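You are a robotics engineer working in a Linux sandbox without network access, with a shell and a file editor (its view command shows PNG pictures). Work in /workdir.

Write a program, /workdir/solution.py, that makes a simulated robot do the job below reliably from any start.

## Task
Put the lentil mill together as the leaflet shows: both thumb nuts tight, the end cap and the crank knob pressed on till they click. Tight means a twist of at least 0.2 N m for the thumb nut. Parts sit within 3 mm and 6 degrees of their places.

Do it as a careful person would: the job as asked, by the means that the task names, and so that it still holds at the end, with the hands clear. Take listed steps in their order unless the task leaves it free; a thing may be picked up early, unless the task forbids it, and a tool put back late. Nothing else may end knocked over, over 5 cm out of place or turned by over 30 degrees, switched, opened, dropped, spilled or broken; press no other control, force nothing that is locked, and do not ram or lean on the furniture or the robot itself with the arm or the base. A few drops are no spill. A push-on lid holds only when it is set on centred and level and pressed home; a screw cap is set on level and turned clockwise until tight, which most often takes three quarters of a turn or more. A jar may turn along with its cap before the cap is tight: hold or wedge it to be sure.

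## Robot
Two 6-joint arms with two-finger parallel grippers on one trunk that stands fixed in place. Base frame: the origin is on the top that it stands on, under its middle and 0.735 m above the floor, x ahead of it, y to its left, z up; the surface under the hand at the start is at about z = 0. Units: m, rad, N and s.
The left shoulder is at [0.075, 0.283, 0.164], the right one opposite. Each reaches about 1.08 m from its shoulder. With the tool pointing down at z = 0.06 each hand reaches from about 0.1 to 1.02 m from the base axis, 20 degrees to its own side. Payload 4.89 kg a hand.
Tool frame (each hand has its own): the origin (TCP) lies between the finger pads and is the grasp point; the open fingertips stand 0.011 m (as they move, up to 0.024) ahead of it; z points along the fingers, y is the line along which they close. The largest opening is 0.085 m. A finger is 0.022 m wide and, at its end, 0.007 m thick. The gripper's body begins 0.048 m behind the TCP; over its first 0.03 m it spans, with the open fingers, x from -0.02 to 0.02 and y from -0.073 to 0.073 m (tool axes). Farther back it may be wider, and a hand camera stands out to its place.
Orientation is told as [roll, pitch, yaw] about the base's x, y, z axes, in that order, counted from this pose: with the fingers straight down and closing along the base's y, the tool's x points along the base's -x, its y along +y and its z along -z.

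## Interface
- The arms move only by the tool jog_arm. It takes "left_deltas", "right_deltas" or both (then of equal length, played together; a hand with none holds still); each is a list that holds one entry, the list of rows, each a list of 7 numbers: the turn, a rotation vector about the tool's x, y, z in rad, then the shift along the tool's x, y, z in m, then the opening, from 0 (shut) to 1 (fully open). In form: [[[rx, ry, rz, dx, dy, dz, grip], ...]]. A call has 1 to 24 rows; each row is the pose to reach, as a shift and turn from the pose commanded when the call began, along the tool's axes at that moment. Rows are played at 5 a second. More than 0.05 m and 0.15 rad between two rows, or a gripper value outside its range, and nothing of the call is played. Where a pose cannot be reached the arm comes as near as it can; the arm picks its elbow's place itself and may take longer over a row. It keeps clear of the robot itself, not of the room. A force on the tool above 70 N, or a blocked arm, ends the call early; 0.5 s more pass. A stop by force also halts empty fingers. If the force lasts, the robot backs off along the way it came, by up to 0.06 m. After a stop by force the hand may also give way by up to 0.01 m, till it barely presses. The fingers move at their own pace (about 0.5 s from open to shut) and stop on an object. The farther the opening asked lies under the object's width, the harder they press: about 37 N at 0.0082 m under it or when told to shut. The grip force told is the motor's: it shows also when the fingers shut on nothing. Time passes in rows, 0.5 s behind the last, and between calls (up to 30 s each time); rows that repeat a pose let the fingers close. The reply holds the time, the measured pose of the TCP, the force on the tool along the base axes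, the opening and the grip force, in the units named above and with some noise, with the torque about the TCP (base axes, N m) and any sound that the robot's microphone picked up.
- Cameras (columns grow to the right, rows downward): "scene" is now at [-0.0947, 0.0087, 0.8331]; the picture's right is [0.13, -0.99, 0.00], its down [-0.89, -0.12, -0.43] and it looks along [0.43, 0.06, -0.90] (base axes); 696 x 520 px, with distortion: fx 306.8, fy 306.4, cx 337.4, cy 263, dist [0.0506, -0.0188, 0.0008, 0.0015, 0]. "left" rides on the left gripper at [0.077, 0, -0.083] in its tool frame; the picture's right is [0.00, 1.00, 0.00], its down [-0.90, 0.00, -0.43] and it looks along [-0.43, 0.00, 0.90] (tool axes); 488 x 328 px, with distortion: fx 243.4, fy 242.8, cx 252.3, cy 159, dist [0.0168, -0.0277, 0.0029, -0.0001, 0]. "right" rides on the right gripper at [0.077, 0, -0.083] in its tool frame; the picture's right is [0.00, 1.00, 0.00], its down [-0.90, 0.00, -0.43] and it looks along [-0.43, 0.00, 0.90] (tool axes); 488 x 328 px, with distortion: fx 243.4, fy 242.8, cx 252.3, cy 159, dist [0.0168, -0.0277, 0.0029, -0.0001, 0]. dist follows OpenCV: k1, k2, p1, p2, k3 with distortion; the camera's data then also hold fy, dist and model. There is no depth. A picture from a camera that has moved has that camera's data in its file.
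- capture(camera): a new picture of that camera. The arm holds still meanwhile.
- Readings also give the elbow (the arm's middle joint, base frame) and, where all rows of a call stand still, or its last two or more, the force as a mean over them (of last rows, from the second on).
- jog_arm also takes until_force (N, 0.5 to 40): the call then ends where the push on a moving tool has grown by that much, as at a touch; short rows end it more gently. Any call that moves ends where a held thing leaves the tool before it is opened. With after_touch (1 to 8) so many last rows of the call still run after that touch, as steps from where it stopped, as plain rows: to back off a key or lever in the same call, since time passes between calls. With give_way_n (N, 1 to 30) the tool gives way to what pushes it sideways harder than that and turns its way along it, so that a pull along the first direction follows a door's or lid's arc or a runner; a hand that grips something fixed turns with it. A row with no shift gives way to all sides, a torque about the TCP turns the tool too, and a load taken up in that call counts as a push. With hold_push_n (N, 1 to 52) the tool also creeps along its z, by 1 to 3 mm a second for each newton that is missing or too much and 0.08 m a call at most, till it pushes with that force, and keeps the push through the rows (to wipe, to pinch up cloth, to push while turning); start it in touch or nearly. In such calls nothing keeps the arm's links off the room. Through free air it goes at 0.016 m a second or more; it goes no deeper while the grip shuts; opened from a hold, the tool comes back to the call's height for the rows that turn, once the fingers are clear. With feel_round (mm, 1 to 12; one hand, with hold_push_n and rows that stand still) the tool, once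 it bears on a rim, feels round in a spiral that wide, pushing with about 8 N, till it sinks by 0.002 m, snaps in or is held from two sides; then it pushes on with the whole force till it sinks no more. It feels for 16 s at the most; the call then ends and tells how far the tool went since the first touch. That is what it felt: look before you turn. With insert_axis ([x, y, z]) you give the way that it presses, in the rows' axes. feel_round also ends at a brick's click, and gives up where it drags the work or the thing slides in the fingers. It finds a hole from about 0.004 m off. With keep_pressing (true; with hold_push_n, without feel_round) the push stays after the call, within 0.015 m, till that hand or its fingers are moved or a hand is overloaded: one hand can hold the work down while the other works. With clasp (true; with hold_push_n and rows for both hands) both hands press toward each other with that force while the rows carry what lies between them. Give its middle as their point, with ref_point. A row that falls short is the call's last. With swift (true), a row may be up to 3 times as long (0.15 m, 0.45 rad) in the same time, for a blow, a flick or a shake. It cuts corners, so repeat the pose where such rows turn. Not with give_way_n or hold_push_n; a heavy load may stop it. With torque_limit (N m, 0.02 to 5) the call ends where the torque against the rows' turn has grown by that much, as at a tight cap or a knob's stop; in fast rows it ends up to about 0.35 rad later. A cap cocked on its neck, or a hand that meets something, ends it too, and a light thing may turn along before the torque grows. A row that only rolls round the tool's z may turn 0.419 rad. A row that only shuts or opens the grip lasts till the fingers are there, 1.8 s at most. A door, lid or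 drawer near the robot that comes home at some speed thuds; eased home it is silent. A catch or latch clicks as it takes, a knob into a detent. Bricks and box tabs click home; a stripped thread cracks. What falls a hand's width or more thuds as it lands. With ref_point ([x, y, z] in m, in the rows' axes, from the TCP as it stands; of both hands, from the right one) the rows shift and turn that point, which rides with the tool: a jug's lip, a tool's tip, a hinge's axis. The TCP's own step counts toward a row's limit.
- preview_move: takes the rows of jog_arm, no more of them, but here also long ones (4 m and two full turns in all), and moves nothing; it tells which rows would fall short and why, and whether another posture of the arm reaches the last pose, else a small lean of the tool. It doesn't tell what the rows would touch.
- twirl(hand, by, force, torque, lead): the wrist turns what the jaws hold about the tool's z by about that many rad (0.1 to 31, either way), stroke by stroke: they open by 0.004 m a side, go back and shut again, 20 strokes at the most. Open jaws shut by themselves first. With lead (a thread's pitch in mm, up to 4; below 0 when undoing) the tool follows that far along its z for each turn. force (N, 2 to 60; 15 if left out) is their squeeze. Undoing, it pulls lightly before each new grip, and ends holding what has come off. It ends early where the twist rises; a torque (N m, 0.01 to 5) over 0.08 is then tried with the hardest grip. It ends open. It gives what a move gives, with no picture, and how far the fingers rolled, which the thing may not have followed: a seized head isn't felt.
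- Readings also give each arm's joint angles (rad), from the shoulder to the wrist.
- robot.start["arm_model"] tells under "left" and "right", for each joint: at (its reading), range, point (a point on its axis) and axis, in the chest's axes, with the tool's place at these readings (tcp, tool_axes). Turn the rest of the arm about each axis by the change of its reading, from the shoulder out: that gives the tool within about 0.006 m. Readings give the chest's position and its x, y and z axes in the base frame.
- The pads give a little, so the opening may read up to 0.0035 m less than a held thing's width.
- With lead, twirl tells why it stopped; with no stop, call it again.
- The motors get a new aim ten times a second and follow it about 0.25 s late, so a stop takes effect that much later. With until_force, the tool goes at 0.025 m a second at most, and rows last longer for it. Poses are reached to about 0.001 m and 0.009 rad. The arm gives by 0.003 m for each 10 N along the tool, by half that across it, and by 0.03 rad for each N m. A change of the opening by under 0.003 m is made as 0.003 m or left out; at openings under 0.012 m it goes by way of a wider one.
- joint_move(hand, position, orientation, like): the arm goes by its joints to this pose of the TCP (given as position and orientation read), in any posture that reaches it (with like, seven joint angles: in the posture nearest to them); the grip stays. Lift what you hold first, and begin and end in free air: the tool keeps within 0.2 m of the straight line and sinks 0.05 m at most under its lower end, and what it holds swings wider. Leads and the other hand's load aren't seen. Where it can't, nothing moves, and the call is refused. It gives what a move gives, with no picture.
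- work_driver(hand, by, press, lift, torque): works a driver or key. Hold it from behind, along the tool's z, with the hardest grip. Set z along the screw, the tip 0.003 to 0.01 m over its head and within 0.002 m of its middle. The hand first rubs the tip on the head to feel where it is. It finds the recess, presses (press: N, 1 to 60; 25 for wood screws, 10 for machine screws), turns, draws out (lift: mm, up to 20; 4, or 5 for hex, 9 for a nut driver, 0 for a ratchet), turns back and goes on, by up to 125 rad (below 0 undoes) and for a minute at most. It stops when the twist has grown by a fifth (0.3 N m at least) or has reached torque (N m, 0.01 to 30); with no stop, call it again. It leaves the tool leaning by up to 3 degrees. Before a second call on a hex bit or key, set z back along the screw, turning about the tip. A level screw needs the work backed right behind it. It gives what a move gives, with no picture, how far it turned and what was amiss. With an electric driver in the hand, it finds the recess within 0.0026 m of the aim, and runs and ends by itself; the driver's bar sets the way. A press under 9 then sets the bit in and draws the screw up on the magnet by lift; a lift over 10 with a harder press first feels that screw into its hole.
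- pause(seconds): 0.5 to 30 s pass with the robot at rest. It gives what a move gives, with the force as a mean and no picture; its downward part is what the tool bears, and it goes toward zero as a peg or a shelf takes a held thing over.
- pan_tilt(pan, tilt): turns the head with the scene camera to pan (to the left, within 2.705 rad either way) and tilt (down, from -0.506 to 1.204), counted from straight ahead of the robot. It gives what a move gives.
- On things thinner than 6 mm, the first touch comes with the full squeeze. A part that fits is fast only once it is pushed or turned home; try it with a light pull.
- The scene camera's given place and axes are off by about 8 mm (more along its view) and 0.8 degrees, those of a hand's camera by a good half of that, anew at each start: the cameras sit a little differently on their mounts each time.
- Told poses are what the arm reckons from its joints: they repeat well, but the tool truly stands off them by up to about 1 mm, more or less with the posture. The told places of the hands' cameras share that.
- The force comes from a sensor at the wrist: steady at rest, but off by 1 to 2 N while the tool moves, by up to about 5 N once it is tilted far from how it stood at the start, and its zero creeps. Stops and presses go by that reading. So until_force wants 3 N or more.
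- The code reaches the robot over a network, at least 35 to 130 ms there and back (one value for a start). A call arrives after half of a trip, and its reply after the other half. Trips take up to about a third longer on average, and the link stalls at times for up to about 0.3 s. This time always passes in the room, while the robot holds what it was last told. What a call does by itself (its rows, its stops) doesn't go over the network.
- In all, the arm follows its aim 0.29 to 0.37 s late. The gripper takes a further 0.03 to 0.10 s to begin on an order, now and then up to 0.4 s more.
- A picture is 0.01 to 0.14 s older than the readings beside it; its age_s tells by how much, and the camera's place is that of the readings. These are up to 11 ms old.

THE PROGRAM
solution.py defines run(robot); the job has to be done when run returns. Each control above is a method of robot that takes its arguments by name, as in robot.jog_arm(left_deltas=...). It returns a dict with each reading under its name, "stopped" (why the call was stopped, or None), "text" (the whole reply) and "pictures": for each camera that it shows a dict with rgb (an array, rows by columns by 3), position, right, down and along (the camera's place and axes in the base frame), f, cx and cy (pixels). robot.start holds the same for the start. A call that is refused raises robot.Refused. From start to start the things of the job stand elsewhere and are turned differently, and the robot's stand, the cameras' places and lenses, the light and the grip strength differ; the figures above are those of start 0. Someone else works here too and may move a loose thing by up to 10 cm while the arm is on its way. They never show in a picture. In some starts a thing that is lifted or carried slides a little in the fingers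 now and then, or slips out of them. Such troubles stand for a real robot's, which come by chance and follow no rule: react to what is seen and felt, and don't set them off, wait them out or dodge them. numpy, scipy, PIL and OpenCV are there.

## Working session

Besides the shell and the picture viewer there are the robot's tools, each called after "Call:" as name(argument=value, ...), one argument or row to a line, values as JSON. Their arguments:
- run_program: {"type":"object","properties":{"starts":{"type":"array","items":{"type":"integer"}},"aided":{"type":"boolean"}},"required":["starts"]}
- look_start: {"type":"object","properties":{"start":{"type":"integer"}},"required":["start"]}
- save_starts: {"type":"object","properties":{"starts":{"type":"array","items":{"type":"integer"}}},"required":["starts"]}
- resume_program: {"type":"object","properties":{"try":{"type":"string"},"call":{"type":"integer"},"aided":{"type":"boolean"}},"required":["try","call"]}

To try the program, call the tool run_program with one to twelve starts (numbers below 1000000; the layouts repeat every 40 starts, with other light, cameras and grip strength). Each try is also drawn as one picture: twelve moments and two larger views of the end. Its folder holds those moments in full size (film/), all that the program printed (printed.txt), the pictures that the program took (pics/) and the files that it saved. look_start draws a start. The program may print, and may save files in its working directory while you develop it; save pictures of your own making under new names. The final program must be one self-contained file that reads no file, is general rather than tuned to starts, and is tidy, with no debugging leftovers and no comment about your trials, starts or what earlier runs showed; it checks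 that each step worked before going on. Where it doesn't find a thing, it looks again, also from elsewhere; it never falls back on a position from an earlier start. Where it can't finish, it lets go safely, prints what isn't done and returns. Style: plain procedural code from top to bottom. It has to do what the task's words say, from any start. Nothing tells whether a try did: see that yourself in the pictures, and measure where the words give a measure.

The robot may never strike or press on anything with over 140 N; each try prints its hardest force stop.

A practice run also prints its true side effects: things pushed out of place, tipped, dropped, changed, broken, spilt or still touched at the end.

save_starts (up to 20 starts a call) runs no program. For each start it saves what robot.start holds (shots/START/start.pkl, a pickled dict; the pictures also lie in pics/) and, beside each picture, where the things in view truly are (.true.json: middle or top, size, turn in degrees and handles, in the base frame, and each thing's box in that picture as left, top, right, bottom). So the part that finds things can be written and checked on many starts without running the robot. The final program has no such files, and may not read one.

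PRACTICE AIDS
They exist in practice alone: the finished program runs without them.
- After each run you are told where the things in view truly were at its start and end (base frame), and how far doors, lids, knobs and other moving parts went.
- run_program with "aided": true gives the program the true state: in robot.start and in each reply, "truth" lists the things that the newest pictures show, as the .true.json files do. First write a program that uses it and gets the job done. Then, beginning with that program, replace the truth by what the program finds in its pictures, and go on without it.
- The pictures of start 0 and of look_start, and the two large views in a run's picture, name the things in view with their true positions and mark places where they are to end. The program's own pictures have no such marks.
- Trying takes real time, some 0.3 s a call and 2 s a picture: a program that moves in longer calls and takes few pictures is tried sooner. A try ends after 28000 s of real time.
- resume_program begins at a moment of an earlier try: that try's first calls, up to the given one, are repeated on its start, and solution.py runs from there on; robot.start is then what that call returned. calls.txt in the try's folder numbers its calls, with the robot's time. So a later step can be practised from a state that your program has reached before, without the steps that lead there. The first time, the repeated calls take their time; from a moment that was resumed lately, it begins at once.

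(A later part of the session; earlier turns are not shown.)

```bash
cd /workdir; ls; wc -l dev/*.py; cat dev/x_drop.py; cat tools/build.sh
```

```text
__pycache__
dev
pics
resume.txt
runs
shots
solution.py
start0
tools
   102 dev/00_head.py
    94 dev/10_solid.py
    95 dev/11_models.py
     9 dev/12_rest.py
   126 dev/20_arm.py
   113 dev/25_world.py
   218 dev/30_move.py
   244 dev/40_see.py
   200 dev/42_search.py
   105 dev/45_look.py
   167 dev/46_find.py
   122 dev/47_survey.py
   116 dev/50_grasp.py
   234 dev/60_handle.py
   432 dev/70_steps.py
    49 dev/base.py
    19 dev/ex1.py
    28 dev/ex2.py
    21 dev/ex3.py
    10 dev/kin0.py
    55 dev/x_data.py
    34 dev/x_drop.py
    18 dev/x_flip.py
    34 dev/x_lib.py
    44 dev/x_m0.py
    69 dev/x_m1.py
    24 dev/x_m2.py
     9 dev/x_m3.py
    44 dev/x_m4.py
    29 dev/x_m5.py
    33 dev/x_m6.py
    40 dev/x_m7.py
    14 dev/x_m8.py
    21 dev/x_prev.py
    13 dev/x_res.py
    18 dev/x_run.py
     2 dev/x_s.py
    47 dev/x_survey.py
  3052 total

# injected drops
DROPS={28:['spindle','nut 1'],8:['drawer','ring','knob'],34:['nut 2','crank'],0:['spindle','hopper','cap'],4:['cone','sleeve','crank'],9:['drawer','nut 1','knob'],
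 10:['spindle','ring','sleeve'],15:['cone','hopper','cap'],18:['ring','nut 2','crank'],21:['spindle','nut 1','knob'],24:['cone','sleeve','cap'],27:['drawer','hopper','crank']}
START=int(os.getcwd().split('start')[-1]) if 'start' in os.getcwd() else -1
DROPS={41:['cone','crank','cap'],42:['spindle','sleeve','knob'],43:['drawer','hopper','crank'],45:['ring','nut 1','cap'],46:['cone','hopper','knob'],47:['spindle','nut 2','crank'],
 48:['drawer','sleeve','cap'],51:['cone','ring','knob'],53:['spindle','hopper','sleeve'],54:['ring','nut 1','crank'],59:['cone','nut 2','cap'],70:['drawer','sleeve','knob']}
TODO=list(DROPS.get(START,[])); DUE={}; RNG=np.random.default_rng(START+1000); CPU=[0.0]
class Stop(BaseException): pass
_Spy=Spy
class Spy(_Spy):
    def __getattr__(s,k):
        g=_Spy.__getattr__(s,k)
        def h(**kw):
            if now.reading['clock']>2450: raise Stop()
            clock=now.reading['clock']+time.process_time()-CPU[0]
            try:
                for hand in HANDS:
                    load=now.load[hand]
                    if k=='jog_arm' and hand+'_deltas' in kw and load and load.name in TODO and len(kw)==1:
                        DUE.setdefault(load.name,clock+RNG.uniform(1.2,5.5))
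                        rows=kw[hand+'_deltas'][0]; n=max(0,math.ceil((DUE[load.name]-clock)/0.2))
                        if n<len(rows)-1:
                            TODO.remove(load.name)
                            rows=[r[:6]+[min(1,(load.width+0.016)/FULL_OPENING) if i>=n else 0.0] for i,r in enumerate(rows[:n+3])]
                            r=g(**{hand+'_deltas':[rows]}); log('INJECT',load.name,np.array(r[hand+'_position']))
                            r=g(**{hand+'_deltas':[[[0,0,0,0,0,0,0.0]]]}); r['stopped']='a held thing left the tool (injected)'
                            return r
                return g(**kw)
            finally: CPU[0]=time.process_time()
        return h
def run(robot):
    try: _run(Spy(robot))
    except Stop: builtins.print('OUT OF TIME')
#!/bin/bash
cd /workdir; cat dev/[0-9]*.py "$@" > solution.py; python3 -m py_compile solution.py
```

```bash
cd /workdir; tools/build.sh dev/x_lib.py dev/x_run.py dev/x_drop.py && rm -rf /tmp/dev035 && cp -r dev /tmp/dev035; wc -l solution.py; cat dev/x_lib.py dev/x_run.py
```

```text
2463 solution.py
import pickle,time,os
np.set_printoptions(precision=2,suppress=True,linewidth=200,legacy='1.25')
SH=[]; TR={}; CALLS=[0]
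NAMES={'mill body':'body','flour drawer':'drawer','mill spindle':'spindle','grinding cone':'cone','grinding ring':'ring','mill hopper':'hopper','spacer sleeve':'sleeve','mill crank':'crank','thumb nut':'nut','spindle end cap':'cap','wooden crank knob':'knob','lentil mill leaflet':'leaflet','mill parts board':'board'}
def log(*a):
    with open('log.txt','a') as f: print('[%d %.0fs]'%(CALLS[0],now.reading['clock']),*[('%.4g'%x if isinstance(x,float) else x) for x in a],file=f)
def from_truth():
    now.things={}; cnt={}
    for i,t in enumerate(TR.values()):
        k=NAMES[t['name']]; cnt[k]=cnt.get(k,0)+1
        now.things[k+' %d'%cnt[k] if k in('nut','board') else k]=shift(*t['centre'])@turn('z',np.radians(t['yaw']))@turn('x',np.radians(t['tilt']) if t['tilt']>40 else 0)@shift(*-MODELS[k].middle)@shift(z=-0.0075 if t['size'][2]==0.025 else 0)
class Spy:
    """counts calls, keeps pictures and truth"""
    def __init__(s,r): s.r=r; s.start=r.start; s.Refused=r.Refused
    def __getattr__(s,k):
        f=getattr(s.r,k)
        def g(**kw):
            CALLS[0]+=1; r=f(**kw)
            if k=='capture':
                cam=kw['camera']
                SH.append(dict(tag=getattr(now,'tag',''),call=CALLS[0],cam=cam,pic=r['pictures'][cam],truth=r.get('truth'),things=dict(now.things),mount=dict(now.mount),tint=dict(now.tint),middle=now.table_middle,seated=list(now.seated),load={h:l and dict(vars(l)) for h,l in now.load.items()},reading={k:v for k,v in now.reading.items() if k not in('pictures','truth','text','arm_model')}))
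                pickle.dump(SH.pop(),open('shots.pks','ab'))
            elif 'short' in r.get('text','') or 'fell' in r.get('text',''): log('  <short>',k,[l[:300] for l in r['text'].split('\n') if 'short' in l or 'fell' in l])
            elif r.get('stopped') and 'as was asked;' not in r['stopped'] or r.get('heard') or k=='twirl': log('  <%s>'%k,r.get('stopped'),r.get('heard'),r.get('fingers rolled'))
            return r
        return g
def checkpoint(tag):
    pickle.dump((CALLS[0],{k:v for k,v in vars(now).items() if k not in('robot','reading')}),open(f'cp_{tag}.pkl','wb')); log('checkpoint',tag,'cpu %.0f'%time.process_time())
def restore(robot,path):
    CALLS[0],d=pickle.load(open(path,'rb')); vars(now).update(d); now.robot=Spy(robot); now.reading=dict(robot.start); now.reading.update(robot.pause(seconds=0.5)); CALLS[0]+=1
def force(h): return np.array(now.reading[h+'_force'])
def rel(name): return step_between(now.things['body']@SEATS[name],now.things[name])*1000

def init(robot): begin(Spy(robot))
import builtins
def print(*a,**k):
    if 'file' in k: return builtins.print(*a,**k)
    log('!!',*a)
_run,_persist=run,persist
def persist(step,*a):
    now.tag=tag='_'.join([step.__name__,*a]).replace(' ','')
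    def guarded(*a):
        try: return step(*a)
        except (Failed,now.robot.Refused): raise
        except Exception as e:
            import traceback; log('CRASH',traceback.format_exc()[-900:]); raise Failed('crash')
    guarded.__name__=step.__name__
    ok=_persist(guarded,*a)
    if ok: checkpoint(tag)
    else: builtins.print('FAILED',tag)
    return ok
def run(robot): _run(Spy(robot))
```

Call:
run_program(
  starts=[41,42,43,45,46,47,48,51,53,54,59,70],
  aided=true,
)

```text
start 41: the program ran to its end; ended at 2453 s after 986 calls; force stops 0; side effects: none; picture: runs/035_start41/film.png
truly, at the start (base frame, m): mill body middle [0.306, -0.01, 0.056], turned -88.0 degrees; flour drawer middle [0.362, 0.433, 0.031], turned 125.0 degrees; mill spindle middle [0.318, 0.232, 0.071], turned -87.0 degrees; grinding cone middle [0.309, 0.14, 0.012], turned 162.0 degrees; grinding ring middle [0.401, 0.217, 0.023], turned 2.0 degrees; mill hopper middle [0.51, -0.337, 0.029], turned -14.0 degrees; spacer sleeve middle [0.477, 0.038, 0.006], turned -62.0 degrees; mill crank middle [0.335, -0.333, 0.021], turned -87.0 degrees; thumb nut middle [0.427, -0.078, 0.013], turned 25.0 degrees; thumb nut middle [0.316, -0.141, 0.013], turned 131.0 degrees; spindle end cap middle [0.301, -0.499, 0.01], turned -168.0 degrees; wooden crank knob middle [0.15, -0.197, 0.012], turned 126.0 degrees; lentil mill leaflet middle [0.62, 0.026, 0.133], turned -87.0 degrees; mill parts board middle [0.314, 0.312, 0.013], turned -87.0 degrees
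truly, at the end (base frame, m): mill body middle [0.305, -0.01, 0.056], turned -88.0 degrees; flour drawer middle [0.306, -0.01, 0.029], turned -88.0 degrees; grinding ring middle [0.325, -0.01, 0.081], turned -29.0 degrees; mill hopper middle [0.325, -0.009, 0.116], turned 91.0 degrees; spacer sleeve middle [0.325, -0.01, 0.144], turned -77.0 degrees; mill crank middle [0.326, -0.045, 0.158], turned -88.0 degrees; thumb nut middle [0.323, 0.061, 0.112], turned -46.0 degrees; thumb nut middle [0.327, -0.081, 0.112], turned 110.0 degrees; spindle end cap middle [0.301, -0.499, 0.01], turned -168.0 degrees; wooden crank knob middle [0.15, -0.197, 0.012], turned 126.0 degrees; lentil mill leaflet middle [0.62, 0.026, 0.133], turned -87.0 degrees
OUT OF TIME

start 42: the program ran to its end; ended at 1893 s after 1052 calls; force stops 0; side effects: none; picture: runs/035_start42/film.png
truly, at the start (base frame, m): mill body middle [0.267, 0.118, 0.056], turned -101.0 degrees; flour drawer middle [0.503, 0.434, 0.029], turned -100.0 degrees; mill spindle middle [0.338, 0.335, 0.071], turned -91.0 degrees; grinding cone middle [0.466, 0.219, 0.012], turned 50.0 degrees; grinding ring middle [0.351, 0.53, 0.023], turned 101.0 degrees; mill hopper middle [0.255, -0.338, 0.028], turned -29.0 degrees; spacer sleeve middle [0.582, -0.248, 0.006], turned -49.0 degrees; mill crank middle [0.311, -0.186, 0.021], turned -103.0 degrees; thumb nut middle [0.427, 0.033, 0.013], turned -7.0 degrees; thumb nut middle [0.516, -0.176, 0.013], turned 66.0 degrees; spindle end cap middle [0.317, -0.266, 0.02], turned 79.0 degrees; wooden crank knob middle [0.182, -0.132, 0.023], turned -117.0 degrees; lentil mill leaflet middle [0.611, 0.064, 0.133], turned -88.0 degrees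; mill parts board middle [0.306, -0.187, 0.005], turned -103.0 degrees; mill parts board middle [0.339, 0.415, 0.013], turned -91.0 degrees
truly, at the end (base frame, m): mill body middle [0.267, 0.118, 0.056], turned -101.0 degrees; flour drawer middle [0.268, 0.118, 0.029], turned -101.0 degrees; mill spindle middle [0.287, 0.114, 0.113], turned -99.0 degrees; grinding cone middle [0.24, 0.43, 0.022], turned -151.0 degrees; grinding ring middle [0.351, 0.53, 0.023], turned 101.0 degrees; mill hopper middle [0.255, -0.338, 0.028], turned -29.0 degrees; spacer sleeve middle [0.582, -0.248, 0.006], turned -49.0 degrees; mill crank middle [0.311, -0.186, 0.021], turned -103.0 degrees; thumb nut middle [0.427, 0.033, 0.013], turned -7.0 degrees; thumb nut middle [0.516, -0.176, 0.013], turned 66.0 degrees; spindle end cap middle [0.317, -0.266, 0.02], turned 79.0 degrees; wooden crank knob middle [0.186, -0.135, 0.022], turned -59.0 degrees
FAILED put_on_cone

start 43: the program ran to its end; ended at 1255 s after 521 calls; force stops 0; side effects: none; picture: runs/035_start43/film.png
truly, at the start (base frame, m): mill body middle [0.29, -0.003, 0.056], turned -69.0 degrees; flour drawer middle [0.432, 0.359, 0.031], turned 79.0 degrees; mill spindle middle [0.314, 0.211, 0.071], turned -93.0 degrees; grinding cone middle [0.182, 0.198, 0.022], turned 59.0 degrees; grinding ring middle [0.193, 0.351, 0.023], turned 15.0 degrees; mill hopper middle [0.458, -0.41, 0.032], turned 82.0 degrees; spacer sleeve middle [0.222, -0.213, 0.01], turned -68.0 degrees; mill crank middle [0.316, -0.354, 0.021], turned -89.0 degrees; thumb nut middle [0.214, -0.265, 0.023], turned 143.0 degrees; thumb nut middle [0.267, -0.391, 0.023], turned -135.0 degrees; lentil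 mill leaflet middle [0.614, -0.03, 0.133], turned -89.0 degrees; mill parts board middle [0.311, -0.357, 0.005], turned -89.0 degrees; napkin middle [0.282, -0.594, 0.022], its own corners [[0.389, -0.596, 0.006], [0.291, -0.558, 0.001], [0.171, -0.568, 0.001], [0.261, -0.652, 0.001]], 16% lying open
truly, at the end (base frame, m): mill body middle [0.29, -0.003, 0.056], turned -69.0 degrees; flour drawer middle [0.291, -0.002, 0.029], turned -69.0 degrees; mill spindle middle [0.309, 0.004, 0.113], turned -129.0 degrees; grinding cone middle [0.309, 0.004, 0.083], turned 52.0 degrees; grinding ring middle [0.308, 0.004, 0.081], turned -9.0 degrees; mill hopper middle [0.309, 0.005, 0.116], turned 111.0 degrees; spacer sleeve middle [0.309, 0.004, 0.144], turned -114.0 degrees; mill crank middle [0.323, -0.031, 0.158], turned -69.0 degrees; thumb nut middle [0.283, 0.071, 0.112], turned 80.0 degrees; thumb nut middle [0.334, -0.062, 0.112], turned -150.0 degrees; spindle end cap middle [0.309, 0.004, 0.173], turned 130.0 degrees; wooden crank knob middle [0.337, -0.067, 0.172], turned -159.0 degrees

start 45: the program ran to its end; ended at 1773 s after 745 calls; force stops 0; side effects: none; picture: runs/035_start45/film.png
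truly, at the start (base frame, m): mill body middle [0.324, 0.102, 0.056], turned -104.0 degrees; flour drawer middle [0.144, 0.283, 0.029], turned 83.0 degrees; mill spindle middle [0.309, 0.317, 0.071], turned -89.0 degrees; mill hopper middle [0.529, -0.238, 0.029], turned 161.0 degrees; spacer sleeve middle [0.195, -0.34, 0.016], turned 87.0 degrees; mill crank middle [0.34, -0.248, 0.021], turned -97.0 degrees; thumb nut middle [0.181, -0.111, 0.013], turned 20.0 degrees; thumb nut middle [0.184, -0.048, 0.013], turned 166.0 degrees; spindle end cap middle [0.228, -0.211, 0.02], turned 135.0 degrees; wooden crank knob middle [0.198, -0.284, 0.024], turned 76.0 degrees; lentil mill leaflet middle [0.63, 0.107, 0.133], turned -92.0 degrees; mill parts board middle [0.335, -0.251, 0.005], turned -97.0 degrees
truly, at the end (base frame, m): mill body middle [0.324, 0.102, 0.056], turned -104.0 degrees; flour drawer middle [0.325, 0.103, 0.029], turned -104.0 degrees; mill spindle middle [0.343, 0.097, 0.113], turned -104.0 degrees; grinding cone middle [0.343, 0.098, 0.083], turned 133.0 degrees; grinding ring middle [0.343, 0.098, 0.081], turned 17.0 degrees; mill hopper middle [0.344, 0.098, 0.116], turned -104.0 degrees; spacer sleeve middle [0.344, 0.097, 0.144], turned 69.0 degrees; mill crank middle [0.335, 0.06, 0.158], turned -103.0 degrees; thumb nut middle [0.327, 0.029, 0.112], turned 15.0 degrees; thumb nut middle [0.36, 0.167, 0.112], turned 126.0 degrees; spindle end cap middle [0.343, 0.097, 0.173], turned 166.0 degrees; wooden crank knob middle [0.325, 0.022, 0.172], turned -26.0 degrees

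start 46: the program ran to its end; ended at 1277 s after 533 calls; force stops 0; side effects: none; picture: runs/035_start46/film.png
truly, at the start (base frame, m): mill body middle [0.286, -0.01, 0.056], turned -92.0 degrees; flour drawer middle [0.36, 0.379, 0.031], turned -71.0 degrees; mill spindle middle [0.334, 0.216, 0.071], turned -84.0 degrees; grinding cone middle [0.356, 0.17, 0.022], turned -11.0 degrees; grinding ring middle [0.205, 0.234, 0.023], turned 105.0 degrees; mill hopper middle [0.416, -0.243, 0.032], turned 84.0 degrees; mill crank middle [0.327, -0.291, 0.021], turned -83.0 degrees; thumb nut middle [0.474, 0.014, 0.013], turned 154.0 degrees; thumb nut middle [0.282, -0.492, 0.013], turned -139.0 degrees; spindle end cap middle [0.523, -0.315, 0.01], turned -77.0 degrees; wooden crank knob middle [0.187, -0.23, 0.024], turned 109.0 degrees; lentil mill leaflet middle [0.63, 0.003, 0.133], turned -90.0 degrees; napkin middle [0.282, -0.594, 0.022], its own corners [[0.389, -0.596, 0.006], [0.291, -0.558, 0.001], [0.171, -0.568, 0.001], [0.261, -0.652, 0.001]], 16% lying open; mill parts board middle [0.322, -0.295, 0.005], turned -83.0 degrees
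truly, at the end (base frame, m): mill body middle [0.286, -0.01, 0.056], turned -92.0 degrees; flour drawer middle [0.287, -0.01, 0.029], turned -92.0 degrees; mill spindle middle [0.306, -0.011, 0.113], turned -151.0 degrees; grinding cone middle [0.306, -0.011, 0.083], turned 27.0 degrees; grinding ring middle [0.305, -0.011, 0.081], turned 88.0 degrees; mill hopper middle [0.306, -0.011, 0.116], turned 88.0 degrees; mill crank middle [0.305, -0.049, 0.158], turned -91.0 degrees; thumb nut middle [0.308, 0.06, 0.112], turned 68.0 degrees; thumb nut middle [0.303, -0.082, 0.112], turned -78.0 degrees; spindle end cap middle [0.306, -0.012, 0.173], turned -27.0 degrees; wooden crank knob middle [0.304, -0.088, 0.172], turned 90.0 degrees

start 47: the program ran to its end; ended at 2452 s after 712 calls; force stops 0; side effects: none; picture: runs/035_start47/film.png
truly, at the start (base frame, m): mill body middle [0.31, -0.01, 0.056], turned -90.0 degrees; flour drawer middle [0.4, 0.171, 0.031], turned -9.0 degrees; mill spindle middle [0.34, 0.22, 0.071], turned -90.0 degrees; grinding cone middle [0.255, 0.166, 0.022], turned 80.0 degrees; grinding ring middle [0.176, 0.257, 0.02], turned -76.0 degrees; mill hopper middle [0.408, -0.415, 0.032], turned -114.0 degrees; spacer sleeve middle [0.212, -0.462, 0.016], turned 162.0 degrees; mill crank middle [0.327, -0.348, 0.021], turned -102.0 degrees; thumb nut middle [0.198, -0.376, 0.023], turned -125.0 degrees; thumb nut middle [0.236, -0.396, 0.023], turned -50.0 degrees; spindle end cap middle [0.183, -0.212, 0.008], turned -133.0 degrees; wooden crank knob middle [0.344, -0.139, 0.013], turned -124.0 degrees; napkin middle [0.282, -0.594, 0.022], its own corners [[0.389, -0.596, 0.006], [0.291, -0.558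, 0.001], [0.171, -0.568, 0.001], [0.261, -0.652, 0.001]], 16% lying open; lentil mill leaflet middle [0.626, -0.019, 0.133], turned -90.0 degrees
truly, at the end (base frame, m): mill body middle [0.31, -0.01, 0.056], turned -90.0 degrees; flour drawer middle [0.311, -0.01, 0.029], turned -90.0 degrees; mill spindle middle [0.349, 0.112, 0.042], turned 27.0 degrees; grinding cone middle [0.255, 0.166, 0.022], turned 80.0 degrees; grinding ring middle [0.176, 0.257, 0.02], turned -76.0 degrees; mill hopper middle [0.408, -0.415, 0.032], turned -114.0 degrees; spacer sleeve middle [0.212, -0.462, 0.016], turned 162.0 degrees; mill crank middle [0.327, -0.348, 0.021], turned -102.0 degrees; thumb nut middle [0.198, -0.376, 0.023], turned -125.0 degrees; thumb nut middle [0.236, -0.396, 0.023], turned -50.0 degrees; spindle end cap middle [0.183, -0.212, 0.008], turned -133.0 degrees; wooden crank knob middle [0.344, -0.139, 0.013], turned -124.0 degrees
OUT OF TIME

start 48: the program ran to its end; ended at 1412 s after 576 calls; force stops 0; side effects: none; picture: runs/035_start48/film.png
truly, at the start (base frame, m): mill body middle [0.318, -0.17, 0.056], turned -88.0 degrees; flour drawer middle [0.39, 0.208, 0.031], turned 174.0 degrees; mill spindle middle [0.329, 0.089, 0.071], turned -94.0 degrees; grinding cone middle [0.254, 0.277, 0.022], turned -9.0 degrees; grinding ring middle [0.384, 0.0, 0.013], turned -70.0 degrees; mill hopper middle [0.455, -0.504, 0.032], turned 73.0 degrees; spacer sleeve middle [0.293, -0.683, 0.006], turned -89.0 degrees; mill crank middle [0.345, -0.467, 0.021], turned -90.0 degrees; thumb nut middle [0.387, -0.31, 0.013], turned -179.0 degrees; spindle end cap middle [0.332, -0.638, 0.008], turned 174.0 degrees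; wooden crank knob middle [0.302, -0.309, 0.013], turned -176.0 degrees; mill parts board middle [0.34, -0.47, 0.005], turned -90.0 degrees; lentil mill leaflet middle [0.617, -0.135, 0.133], turned -92.0 degrees; napkin middle [0.282, -0.744, 0.022], its own corners [[0.389, -0.746, 0.006], [0.292, -0.708, 0.001], [0.171, -0.718, 0.001], [0.261, -0.802, 0.001]], 16% lying open; mill parts board middle [0.334, 0.169, 0.013], turned -94.0 degrees
truly, at the end (base frame, m): mill body middle [0.318, -0.171, 0.056], turned -88.0 degrees; flour drawer middle [0.319, -0.17, 0.029], turned -88.0 degrees; mill spindle middle [0.338, -0.17, 0.113], turned -148.0 degrees; grinding cone middle [0.338, -0.17, 0.083], turned -30.0 degrees; grinding ring middle [0.338, -0.17, 0.081], turned -88.0 degrees; mill hopper middle [0.338, -0.169, 0.116], turned 92.0 degrees; mill crank middle [0.339, -0.207, 0.159], turned -88.0 degrees; thumb nut middle [0.341, -0.241, 0.112], turned 111.0 degrees; thumb nut middle [0.335, -0.099, 0.112], turned 129.0 degrees; spindle end cap middle [0.338, -0.17, 0.173], turned 146.0 degrees; wooden crank knob middle [0.341, -0.246, 0.172], turned -55.0 degrees

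start 51: the program ran to its end; ended at 1722 s after 667 calls; force stops 0; side effects: none; picture: runs/035_start51/film.png
truly, at the start (base frame, m): mill body middle [0.283, -0.022, 0.056], turned -90.0 degrees; flour drawer middle [0.441, 0.363, 0.031], turned -103.0 degrees; mill spindle middle [0.332, 0.222, 0.071], turned -88.0 degrees; grinding cone middle [0.24, 0.379, 0.022], turned -74.0 degrees; grinding ring middle [0.445, 0.18, 0.023], turned 113.0 degrees; mill hopper middle [0.399, -0.309, 0.032], turned -116.0 degrees; mill crank middle [0.306, -0.339, 0.021], turned -97.0 degrees; spindle end cap middle [0.527, -0.264, 0.01], turned 40.0 degrees; wooden crank knob middle [0.209, -0.273, 0.023], turned -112.0 degrees; lentil mill leaflet middle [0.623, -0.004, 0.133], turned -90.0 degrees; napkin middle [0.282, -0.594, 0.022], its own corners [[0.389, -0.596, 0.006], [0.291, -0.558, 0.001], [0.171, -0.568, 0.001], [0.261, -0.652, 0.001]], 16% lying open
truly, at the end (base frame, m): mill body middle [0.283, -0.022, 0.056], turned -89.0 degrees; flour drawer middle [0.284, -0.022, 0.029], turned -89.0 degrees; mill spindle middle [0.303, -0.022, 0.113], turned -150.0 degrees; grinding cone middle [0.303, -0.021, 0.083], turned -151.0 degrees; grinding ring middle [0.303, -0.021, 0.081], turned 90.0 degrees; mill hopper middle [0.303, -0.021, 0.116], turned -90.0 degrees; spacer sleeve middle [0.303, -0.022, 0.144], turned 100.0 degrees; mill crank middle [0.303, -0.059, 0.158], turned -90.0 degrees; thumb nut middle [0.303, -0.093, 0.112], turned 137.0 degrees; thumb nut middle [0.302, 0.049, 0.112], turned -157.0 degrees; spindle end cap middle [0.304, -0.022, 0.173], turned 77.0 degrees; wooden crank knob middle [0.303, -0.098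, 0.172], turned 81.0 degrees

start 53: the program ran to its end; ended at 1178 s after 506 calls; force stops 0; side effects: none; picture: runs/035_start53/film.png
truly, at the start (base frame, m): mill body middle [0.316, 0.094, 0.056], turned -95.0 degrees; mill spindle middle [0.307, 0.355, 0.071], turned -100.0 degrees; grinding cone middle [0.165, 0.306, 0.016], turned 54.0 degrees; grinding ring middle [0.457, 0.487, 0.023], turned -39.0 degrees; mill hopper middle [0.313, -0.128, 0.032], turned -175.0 degrees; spacer sleeve middle [0.405, -0.339, 0.016], turned 100.0 degrees; mill crank middle [0.318, -0.253, 0.021], turned -84.0 degrees; thumb nut middle [0.232, -0.064, 0.013], turned 0.0 degrees; thumb nut middle [0.22, -0.331, 0.023], turned 179.0 degrees; spindle end cap middle [0.447, -0.142, 0.02], turned 47.0 degrees; wooden crank knob middle [0.18, -0.179, 0.024], turned 65.0 degrees; lentil mill leaflet middle [0.611, 0.087, 0.133], turned -92.0 degrees; mill parts board middle [0.313, -0.257, 0.005], turned -84.0 degrees; napkin middle [0.281, -0.494, 0.022], its own corners [[0.389, -0.496, 0.006], [0.291, -0.458, 0.001], [0.171, -0.468, 0.001], [0.261, -0.552, 0.001]], 16% lying open
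truly, at the end (base frame, m): mill body middle [0.316, 0.095, 0.056], turned -95.0 degrees; flour drawer middle [0.317, 0.095, 0.029], turned -95.0 degrees; grinding cone middle [0.336, 0.093, 0.083], turned 84.0 degrees; grinding ring middle [0.335, 0.093, 0.081], turned -95.0 degrees; mill hopper middle [0.336, 0.093, 0.116], turned -95.0 degrees; spacer sleeve middle [0.336, 0.093, 0.144], turned 152.0 degrees; mill crank middle [0.333, 0.055, 0.158], turned -94.0 degrees; thumb nut middle [0.342, 0.164, 0.112], turned -75.0 degrees; thumb nut middle [0.33, 0.022, 0.112], turned -160.0 degrees; spindle end cap middle [0.336, 0.092, 0.173], turned 81.0 degrees; wooden crank knob middle [0.33, 0.016, 0.172], turned 64.0 degrees

start 54: the program ran to its end; ended at 1388 s after 607 calls; force stops 0; side effects: none; picture: runs/035_start54/film.png
truly, at the start (base frame, m): mill body middle [0.33, 0.189, 0.056], turned -99.0 degrees; flour drawer middle [0.444, 0.55, 0.031], turned -24.0 degrees; grinding cone middle [0.2, 0.612, 0.022], turned -96.0 degrees; grinding ring middle [0.392, 0.374, 0.021], turned -21.0 degrees; mill hopper middle [0.379, -0.049, 0.032], turned 85.0 degrees; spacer sleeve middle [0.138, -0.064, 0.009], turned 86.0 degrees; mill crank middle [0.308, -0.131, 0.021], turned -92.0 degrees; thumb nut middle [0.175, 0.094, 0.013], turned 35.0 degrees; thumb nut middle [0.21, 0.022, 0.013], turned 73.0 degrees; spindle end cap middle [0.312, 0.047, 0.01], turned 10.0 degrees; wooden crank knob middle [0.19, -0.236, 0.024], turned 142.0 degrees; mill parts board middle [0.315, 0.534, 0.013], turned -101.0 degrees; lentil mill leaflet middle [0.609, 0.172, 0.133], turned -87.0 degrees; mill parts board middle [0.303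, -0.133, 0.005], turned -92.0 degrees
truly, at the end (base frame, m): mill body middle [0.329, 0.189, 0.056], turned -99.0 degrees; flour drawer middle [0.33, 0.189, 0.029], turned -99.0 degrees; mill spindle middle [0.349, 0.186, 0.113], turned -158.0 degrees; grinding ring middle [0.349, 0.186, 0.081], turned -39.0 degrees; mill hopper middle [0.349, 0.187, 0.116], turned 81.0 degrees; spacer sleeve middle [0.349, 0.186, 0.144], turned 66.0 degrees; mill crank middle [0.344, 0.149, 0.158], turned -98.0 degrees; thumb nut middle [0.36, 0.256, 0.112], turned -45.0 degrees; thumb nut middle [0.338, 0.116, 0.112], turned 66.0 degrees; spindle end cap middle [0.349, 0.186, 0.173], turned 16.0 degrees; wooden crank knob middle [0.338, 0.11, 0.172], turned -15.0 degrees

start 59: the program ran to its end; ended at 1266 s after 553 calls; force stops 0; side effects: none; picture: runs/035_start59/film.png
truly, at the start (base frame, m): mill body middle [0.323, -0.031, 0.056], turned -82.0 degrees; flour drawer middle [0.25, 0.299, 0.031], turned -50.0 degrees; mill spindle middle [0.345, 0.186, 0.071], turned -87.0 degrees; grinding cone middle [0.439, 0.382, 0.022], turned -13.0 degrees; grinding ring middle [0.176, 0.197, 0.019], turned 91.0 degrees; mill hopper middle [0.312, -0.479, 0.032], turned 4.0 degrees; mill crank middle [0.348, -0.379, 0.021], turned -89.0 degrees; thumb nut middle [0.465, -0.116, 0.013], turned -111.0 degrees; thumb nut middle [0.319, -0.193, 0.013], turned 133.0 degrees; spindle end cap middle [0.446, -0.459, 0.02], turned 84.0 degrees; wooden crank knob middle [0.213, -0.304, 0.024], turned -167.0 degrees; lentil mill leaflet middle [0.625, -0.033, 0.133], turned -91.0 degrees; mill parts board middle [0.343, -0.382, 0.005], turned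 -89.0 degrees; mill parts board middle [0.341, 0.266, 0.013], turned -87.0 degrees
truly, at the end (base frame, m): mill body middle [0.322, -0.031, 0.056], turned -82.0 degrees; flour drawer middle [0.323, -0.032, 0.029], turned -82.0 degrees; grinding ring middle [0.342, -0.029, 0.081], turned 98.0 degrees; mill hopper middle [0.343, -0.028, 0.116], turned 98.0 degrees; mill crank middle [0.348, -0.066, 0.159], turned -82.0 degrees; thumb nut middle [0.332, 0.042, 0.112], turned 171.0 degrees; thumb nut middle [0.352, -0.099, 0.112], turned 127.0 degrees; spindle end cap middle [0.342, -0.029, 0.173], turned 157.0 degrees; wooden crank knob middle [0.353, -0.104, 0.172], turned -142.0 degrees

start 70: the program ran to its end; ended at 1353 s after 575 calls; force stops 0; side effects: none; picture: runs/035_start70/film.png
truly, at the start (base frame, m): mill body middle [0.325, 0.052, 0.056], turned -93.0 degrees; flour drawer middle [0.386, 0.348, 0.031], turned 93.0 degrees; mill spindle middle [0.34, 0.261, 0.071], turned -90.0 degrees; grinding cone middle [0.181, 0.125, 0.012], turned -70.0 degrees; mill hopper middle [0.176, -0.15, 0.029], turned 11.0 degrees; spacer sleeve middle [0.244, -0.303, 0.016], turned -176.0 degrees; mill crank middle [0.315, -0.293, 0.021], turned -89.0 degrees; thumb nut middle [0.204, 0.016, 0.013], turned -88.0 degrees; thumb nut middle [0.305, -0.402, 0.023], turned -149.0 degrees; wooden crank knob middle [0.375, -0.214, 0.023], turned -55.0 degrees; lentil mill leaflet middle [0.625, 0.032, 0.133], turned -92.0 degrees; napkin middle [0.282, -0.544, 0.022], its own corners [[0.389, -0.546, 0.006], [0.291, -0.508, 0.001], [0.171, -0.518, 0.001], [0.261, -0.602, 0.001]], 16% lying open; mill parts board middle [0.31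, -0.296, 0.005], turned -89.0 degrees
truly, at the end (base frame, m): mill body middle [0.324, 0.052, 0.056], turned -93.0 degrees; flour drawer middle [0.325, 0.051, 0.029], turned -93.0 degrees; grinding cone middle [0.344, 0.051, 0.083], turned -32.0 degrees; grinding ring middle [0.344, 0.051, 0.081], turned -153.0 degrees; mill hopper middle [0.345, 0.051, 0.116], turned 87.0 degrees; mill crank middle [0.344, 0.013, 0.158], turned -92.0 degrees; thumb nut middle [0.348, 0.122, 0.112], turned -179.0 degrees; thumb nut middle [0.341, -0.02, 0.112], turned -94.0 degrees; spindle end cap middle [0.345, 0.05, 0.173], turned -175.0 degrees; wooden crank knob middle [0.342, -0.026, 0.172], turned 69.0 degrees
```

```bash
cd /workdir; for s in 41 42 47; do echo "== $s"; grep -v '<short> preview' runs/035_start$s/log.txt | grep -E '!!|CRASH|INJECT|late|aside|shoved|checkpoint|left the tool' | cut -c1-170; done
```

```text
== 41
[43 81s] checkpoint survey cpu 75
[63 158s] plate 8.488 [ 0.5 -0.3  1.6]
[78 184s] checkpoint start_drawer cpu 87
[86 209s] checkpoint push_drawer cpu 87
[110 271s] checkpoint put_on_spindle cpu 103
[125 301s] INJECT cone [ 0.33 -0.    0.23]
[126 307s] !! put_on cone: the left arm stopped: a held thing left the tool (injected)
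[350 884s] !! put_on cone: the cone is not to be found
[409 1051s] aside cone left [ 0.23 -0.29  0.02] 2.458 0.7854
[414 1067s] !! put_on cone: the cone is no longer where it was
[550 1427s] aside cone left [0.36 0.37 0.01] 0.9912 0
[589 1515s] checkpoint put_on_cone cpu 446
[625 1594s] checkpoint put_on_ring cpu 457
[666 1684s] checkpoint put_on_hopper cpu 472
[687 1725s] checkpoint put_on_nut1 cpu 479
[727 1844s] checkpoint tighten_nut1 cpu 480
[751 1888s] checkpoint put_on_nut2 cpu 487
[790 1990s] checkpoint tighten_nut2 cpu 488
[814 2043s] checkpoint put_on_sleeve cpu 495
[832 2093s] INJECT crank [ 0.33 -0.01  0.22]
[833 2096s] !! put_on crank: the right arm stopped: a held thing left the tool (injected)
[917 2271s] !! put_on crank: the crank is not to be found
== 42
[45 84s] checkpoint survey cpu 72
[58 145s]   <jog_arm> stopped in row 8 (left hand): the held thing left the tool; the commanded pose is now the measured one thud None
[58 149s] !! start_drawer : the left arm stopped: stopped in row 8 (left hand): the held thing left the tool; the commanded pose is now the measured one
[91 217s] plate 8.643 [ 0.1 -1.8  0. ]
[97 229s] checkpoint start_drawer cpu 99
[103 243s] checkpoint push_drawer cpu 99
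[117 284s] INJECT spindle [0.33 0.2  0.23]
[118 288s] !! put_on spindle: the left arm stopped: a held thing left the tool (injected)
[133 341s] aside spindle left [0.34 0.33 0.01] 1.604 0
[142 358s] !! put_on spindle: the fingers did not get their hold on the spindle
[167 416s] checkpoint put_on_spindle cpu 161
[289 624s] !! put_on cone: the cone does not go in
[414 828s] !! put_on cone: the cone does not go in
[535 1022s] !! put_on cone: the cone does not go in
[657 1222s] !! put_on cone: the cone does not go in
[682 1272s]   <jog_arm> stopped in row 8 (right hand): the held thing left the tool; the commanded pose is now the measured one thud None
[682 1275s] !! put_on cone: the right arm stopped: stopped in row 8 (right hand): the held thing left the tool; the commanded pose is now the measured one
[801 1477s] !! put_on cone: the cone does not go in
[921 1677s] !! put_on cone: the cone does not go in
[1043 1874s] !! put_on cone: the cone does not go in
[1043 1874s] !! Not done: put_on cone, put_on ring, put_on hopper, put_on nut 1, tighten nut 1, put_on nut 2, tighten nut 2, put_on sleeve, put_on crank, press_on knob, p
[1052 1893s] checkpoint clear_hands cpu 227
== 47
[44 83s] checkpoint survey cpu 88
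[61 156s] plate 9.357 [0.6 0.3 0.9]
[67 168s] checkpoint start_drawer cpu 100
[74 190s] checkpoint push_drawer cpu 101
[89 230s] INJECT spindle [0.35 0.08 0.24]
[90 234s] !! put_on spindle: the left arm stopped: a held thing left the tool (injected)
[201 618s] shoved spindle [25.49 44.12  0.48]
[214 661s] shoved spindle [11.51 49.92 -0.52]
[238 748s] shoved spindle [29.53 41.09  0.28]
[251 788s] shoved spindle [ 5.42 35.45 -0.72]
[351 1175s] !! put_on spindle: the spindle is not to be found
[422 1468s] shoved spindle [12.87 48.94 -0.82]
[441 1538s] shoved spindle [ 1.03 19.75 -0.22]
[466 1627s] shoved spindle [ 7.64 44.77 -0.32]
[484 1692s] shoved spindle [ 9.76 48.82 -0.52]
[499 1749s] shoved spindle [ 34.32 -29.78  -0.32]
[499 1749s] !! put_on spindle: there is no way to take hold of the spindle
[518 1803s] shoved spindle [ 3.06 30.13  0.18]
[535 1865s] shoved spindle [  3.15 -27.6    0.08]
[548 1908s] shoved spindle [28.52 42.8   0.28]
[563 1952s] shoved spindle [25.62 44.2   0.38]
[589 2039s] shoved spindle [11.98 45.96 -0.72]
[589 2039s] !! put_on spindle: there is no way to take hold of the spindle
[605 2098s] shoved spindle [28.57 42.13  0.08]
[618 2144s] shoved spindle [ 9.18 49.62  0.18]
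[638 2206s] shoved spindle [ 9.88 48.97  0.48]
[664 2299s] shoved spindle [ 3.48 40.96  0.08]
[683 2355s] shoved spindle [  1.75 -21.91  -0.02]
[683 2355s] !! put_on spindle: there is no way to take hold of the spindle
[703 2419s] !! put_on spindle: the fingers did not get their hold on the spindle
```

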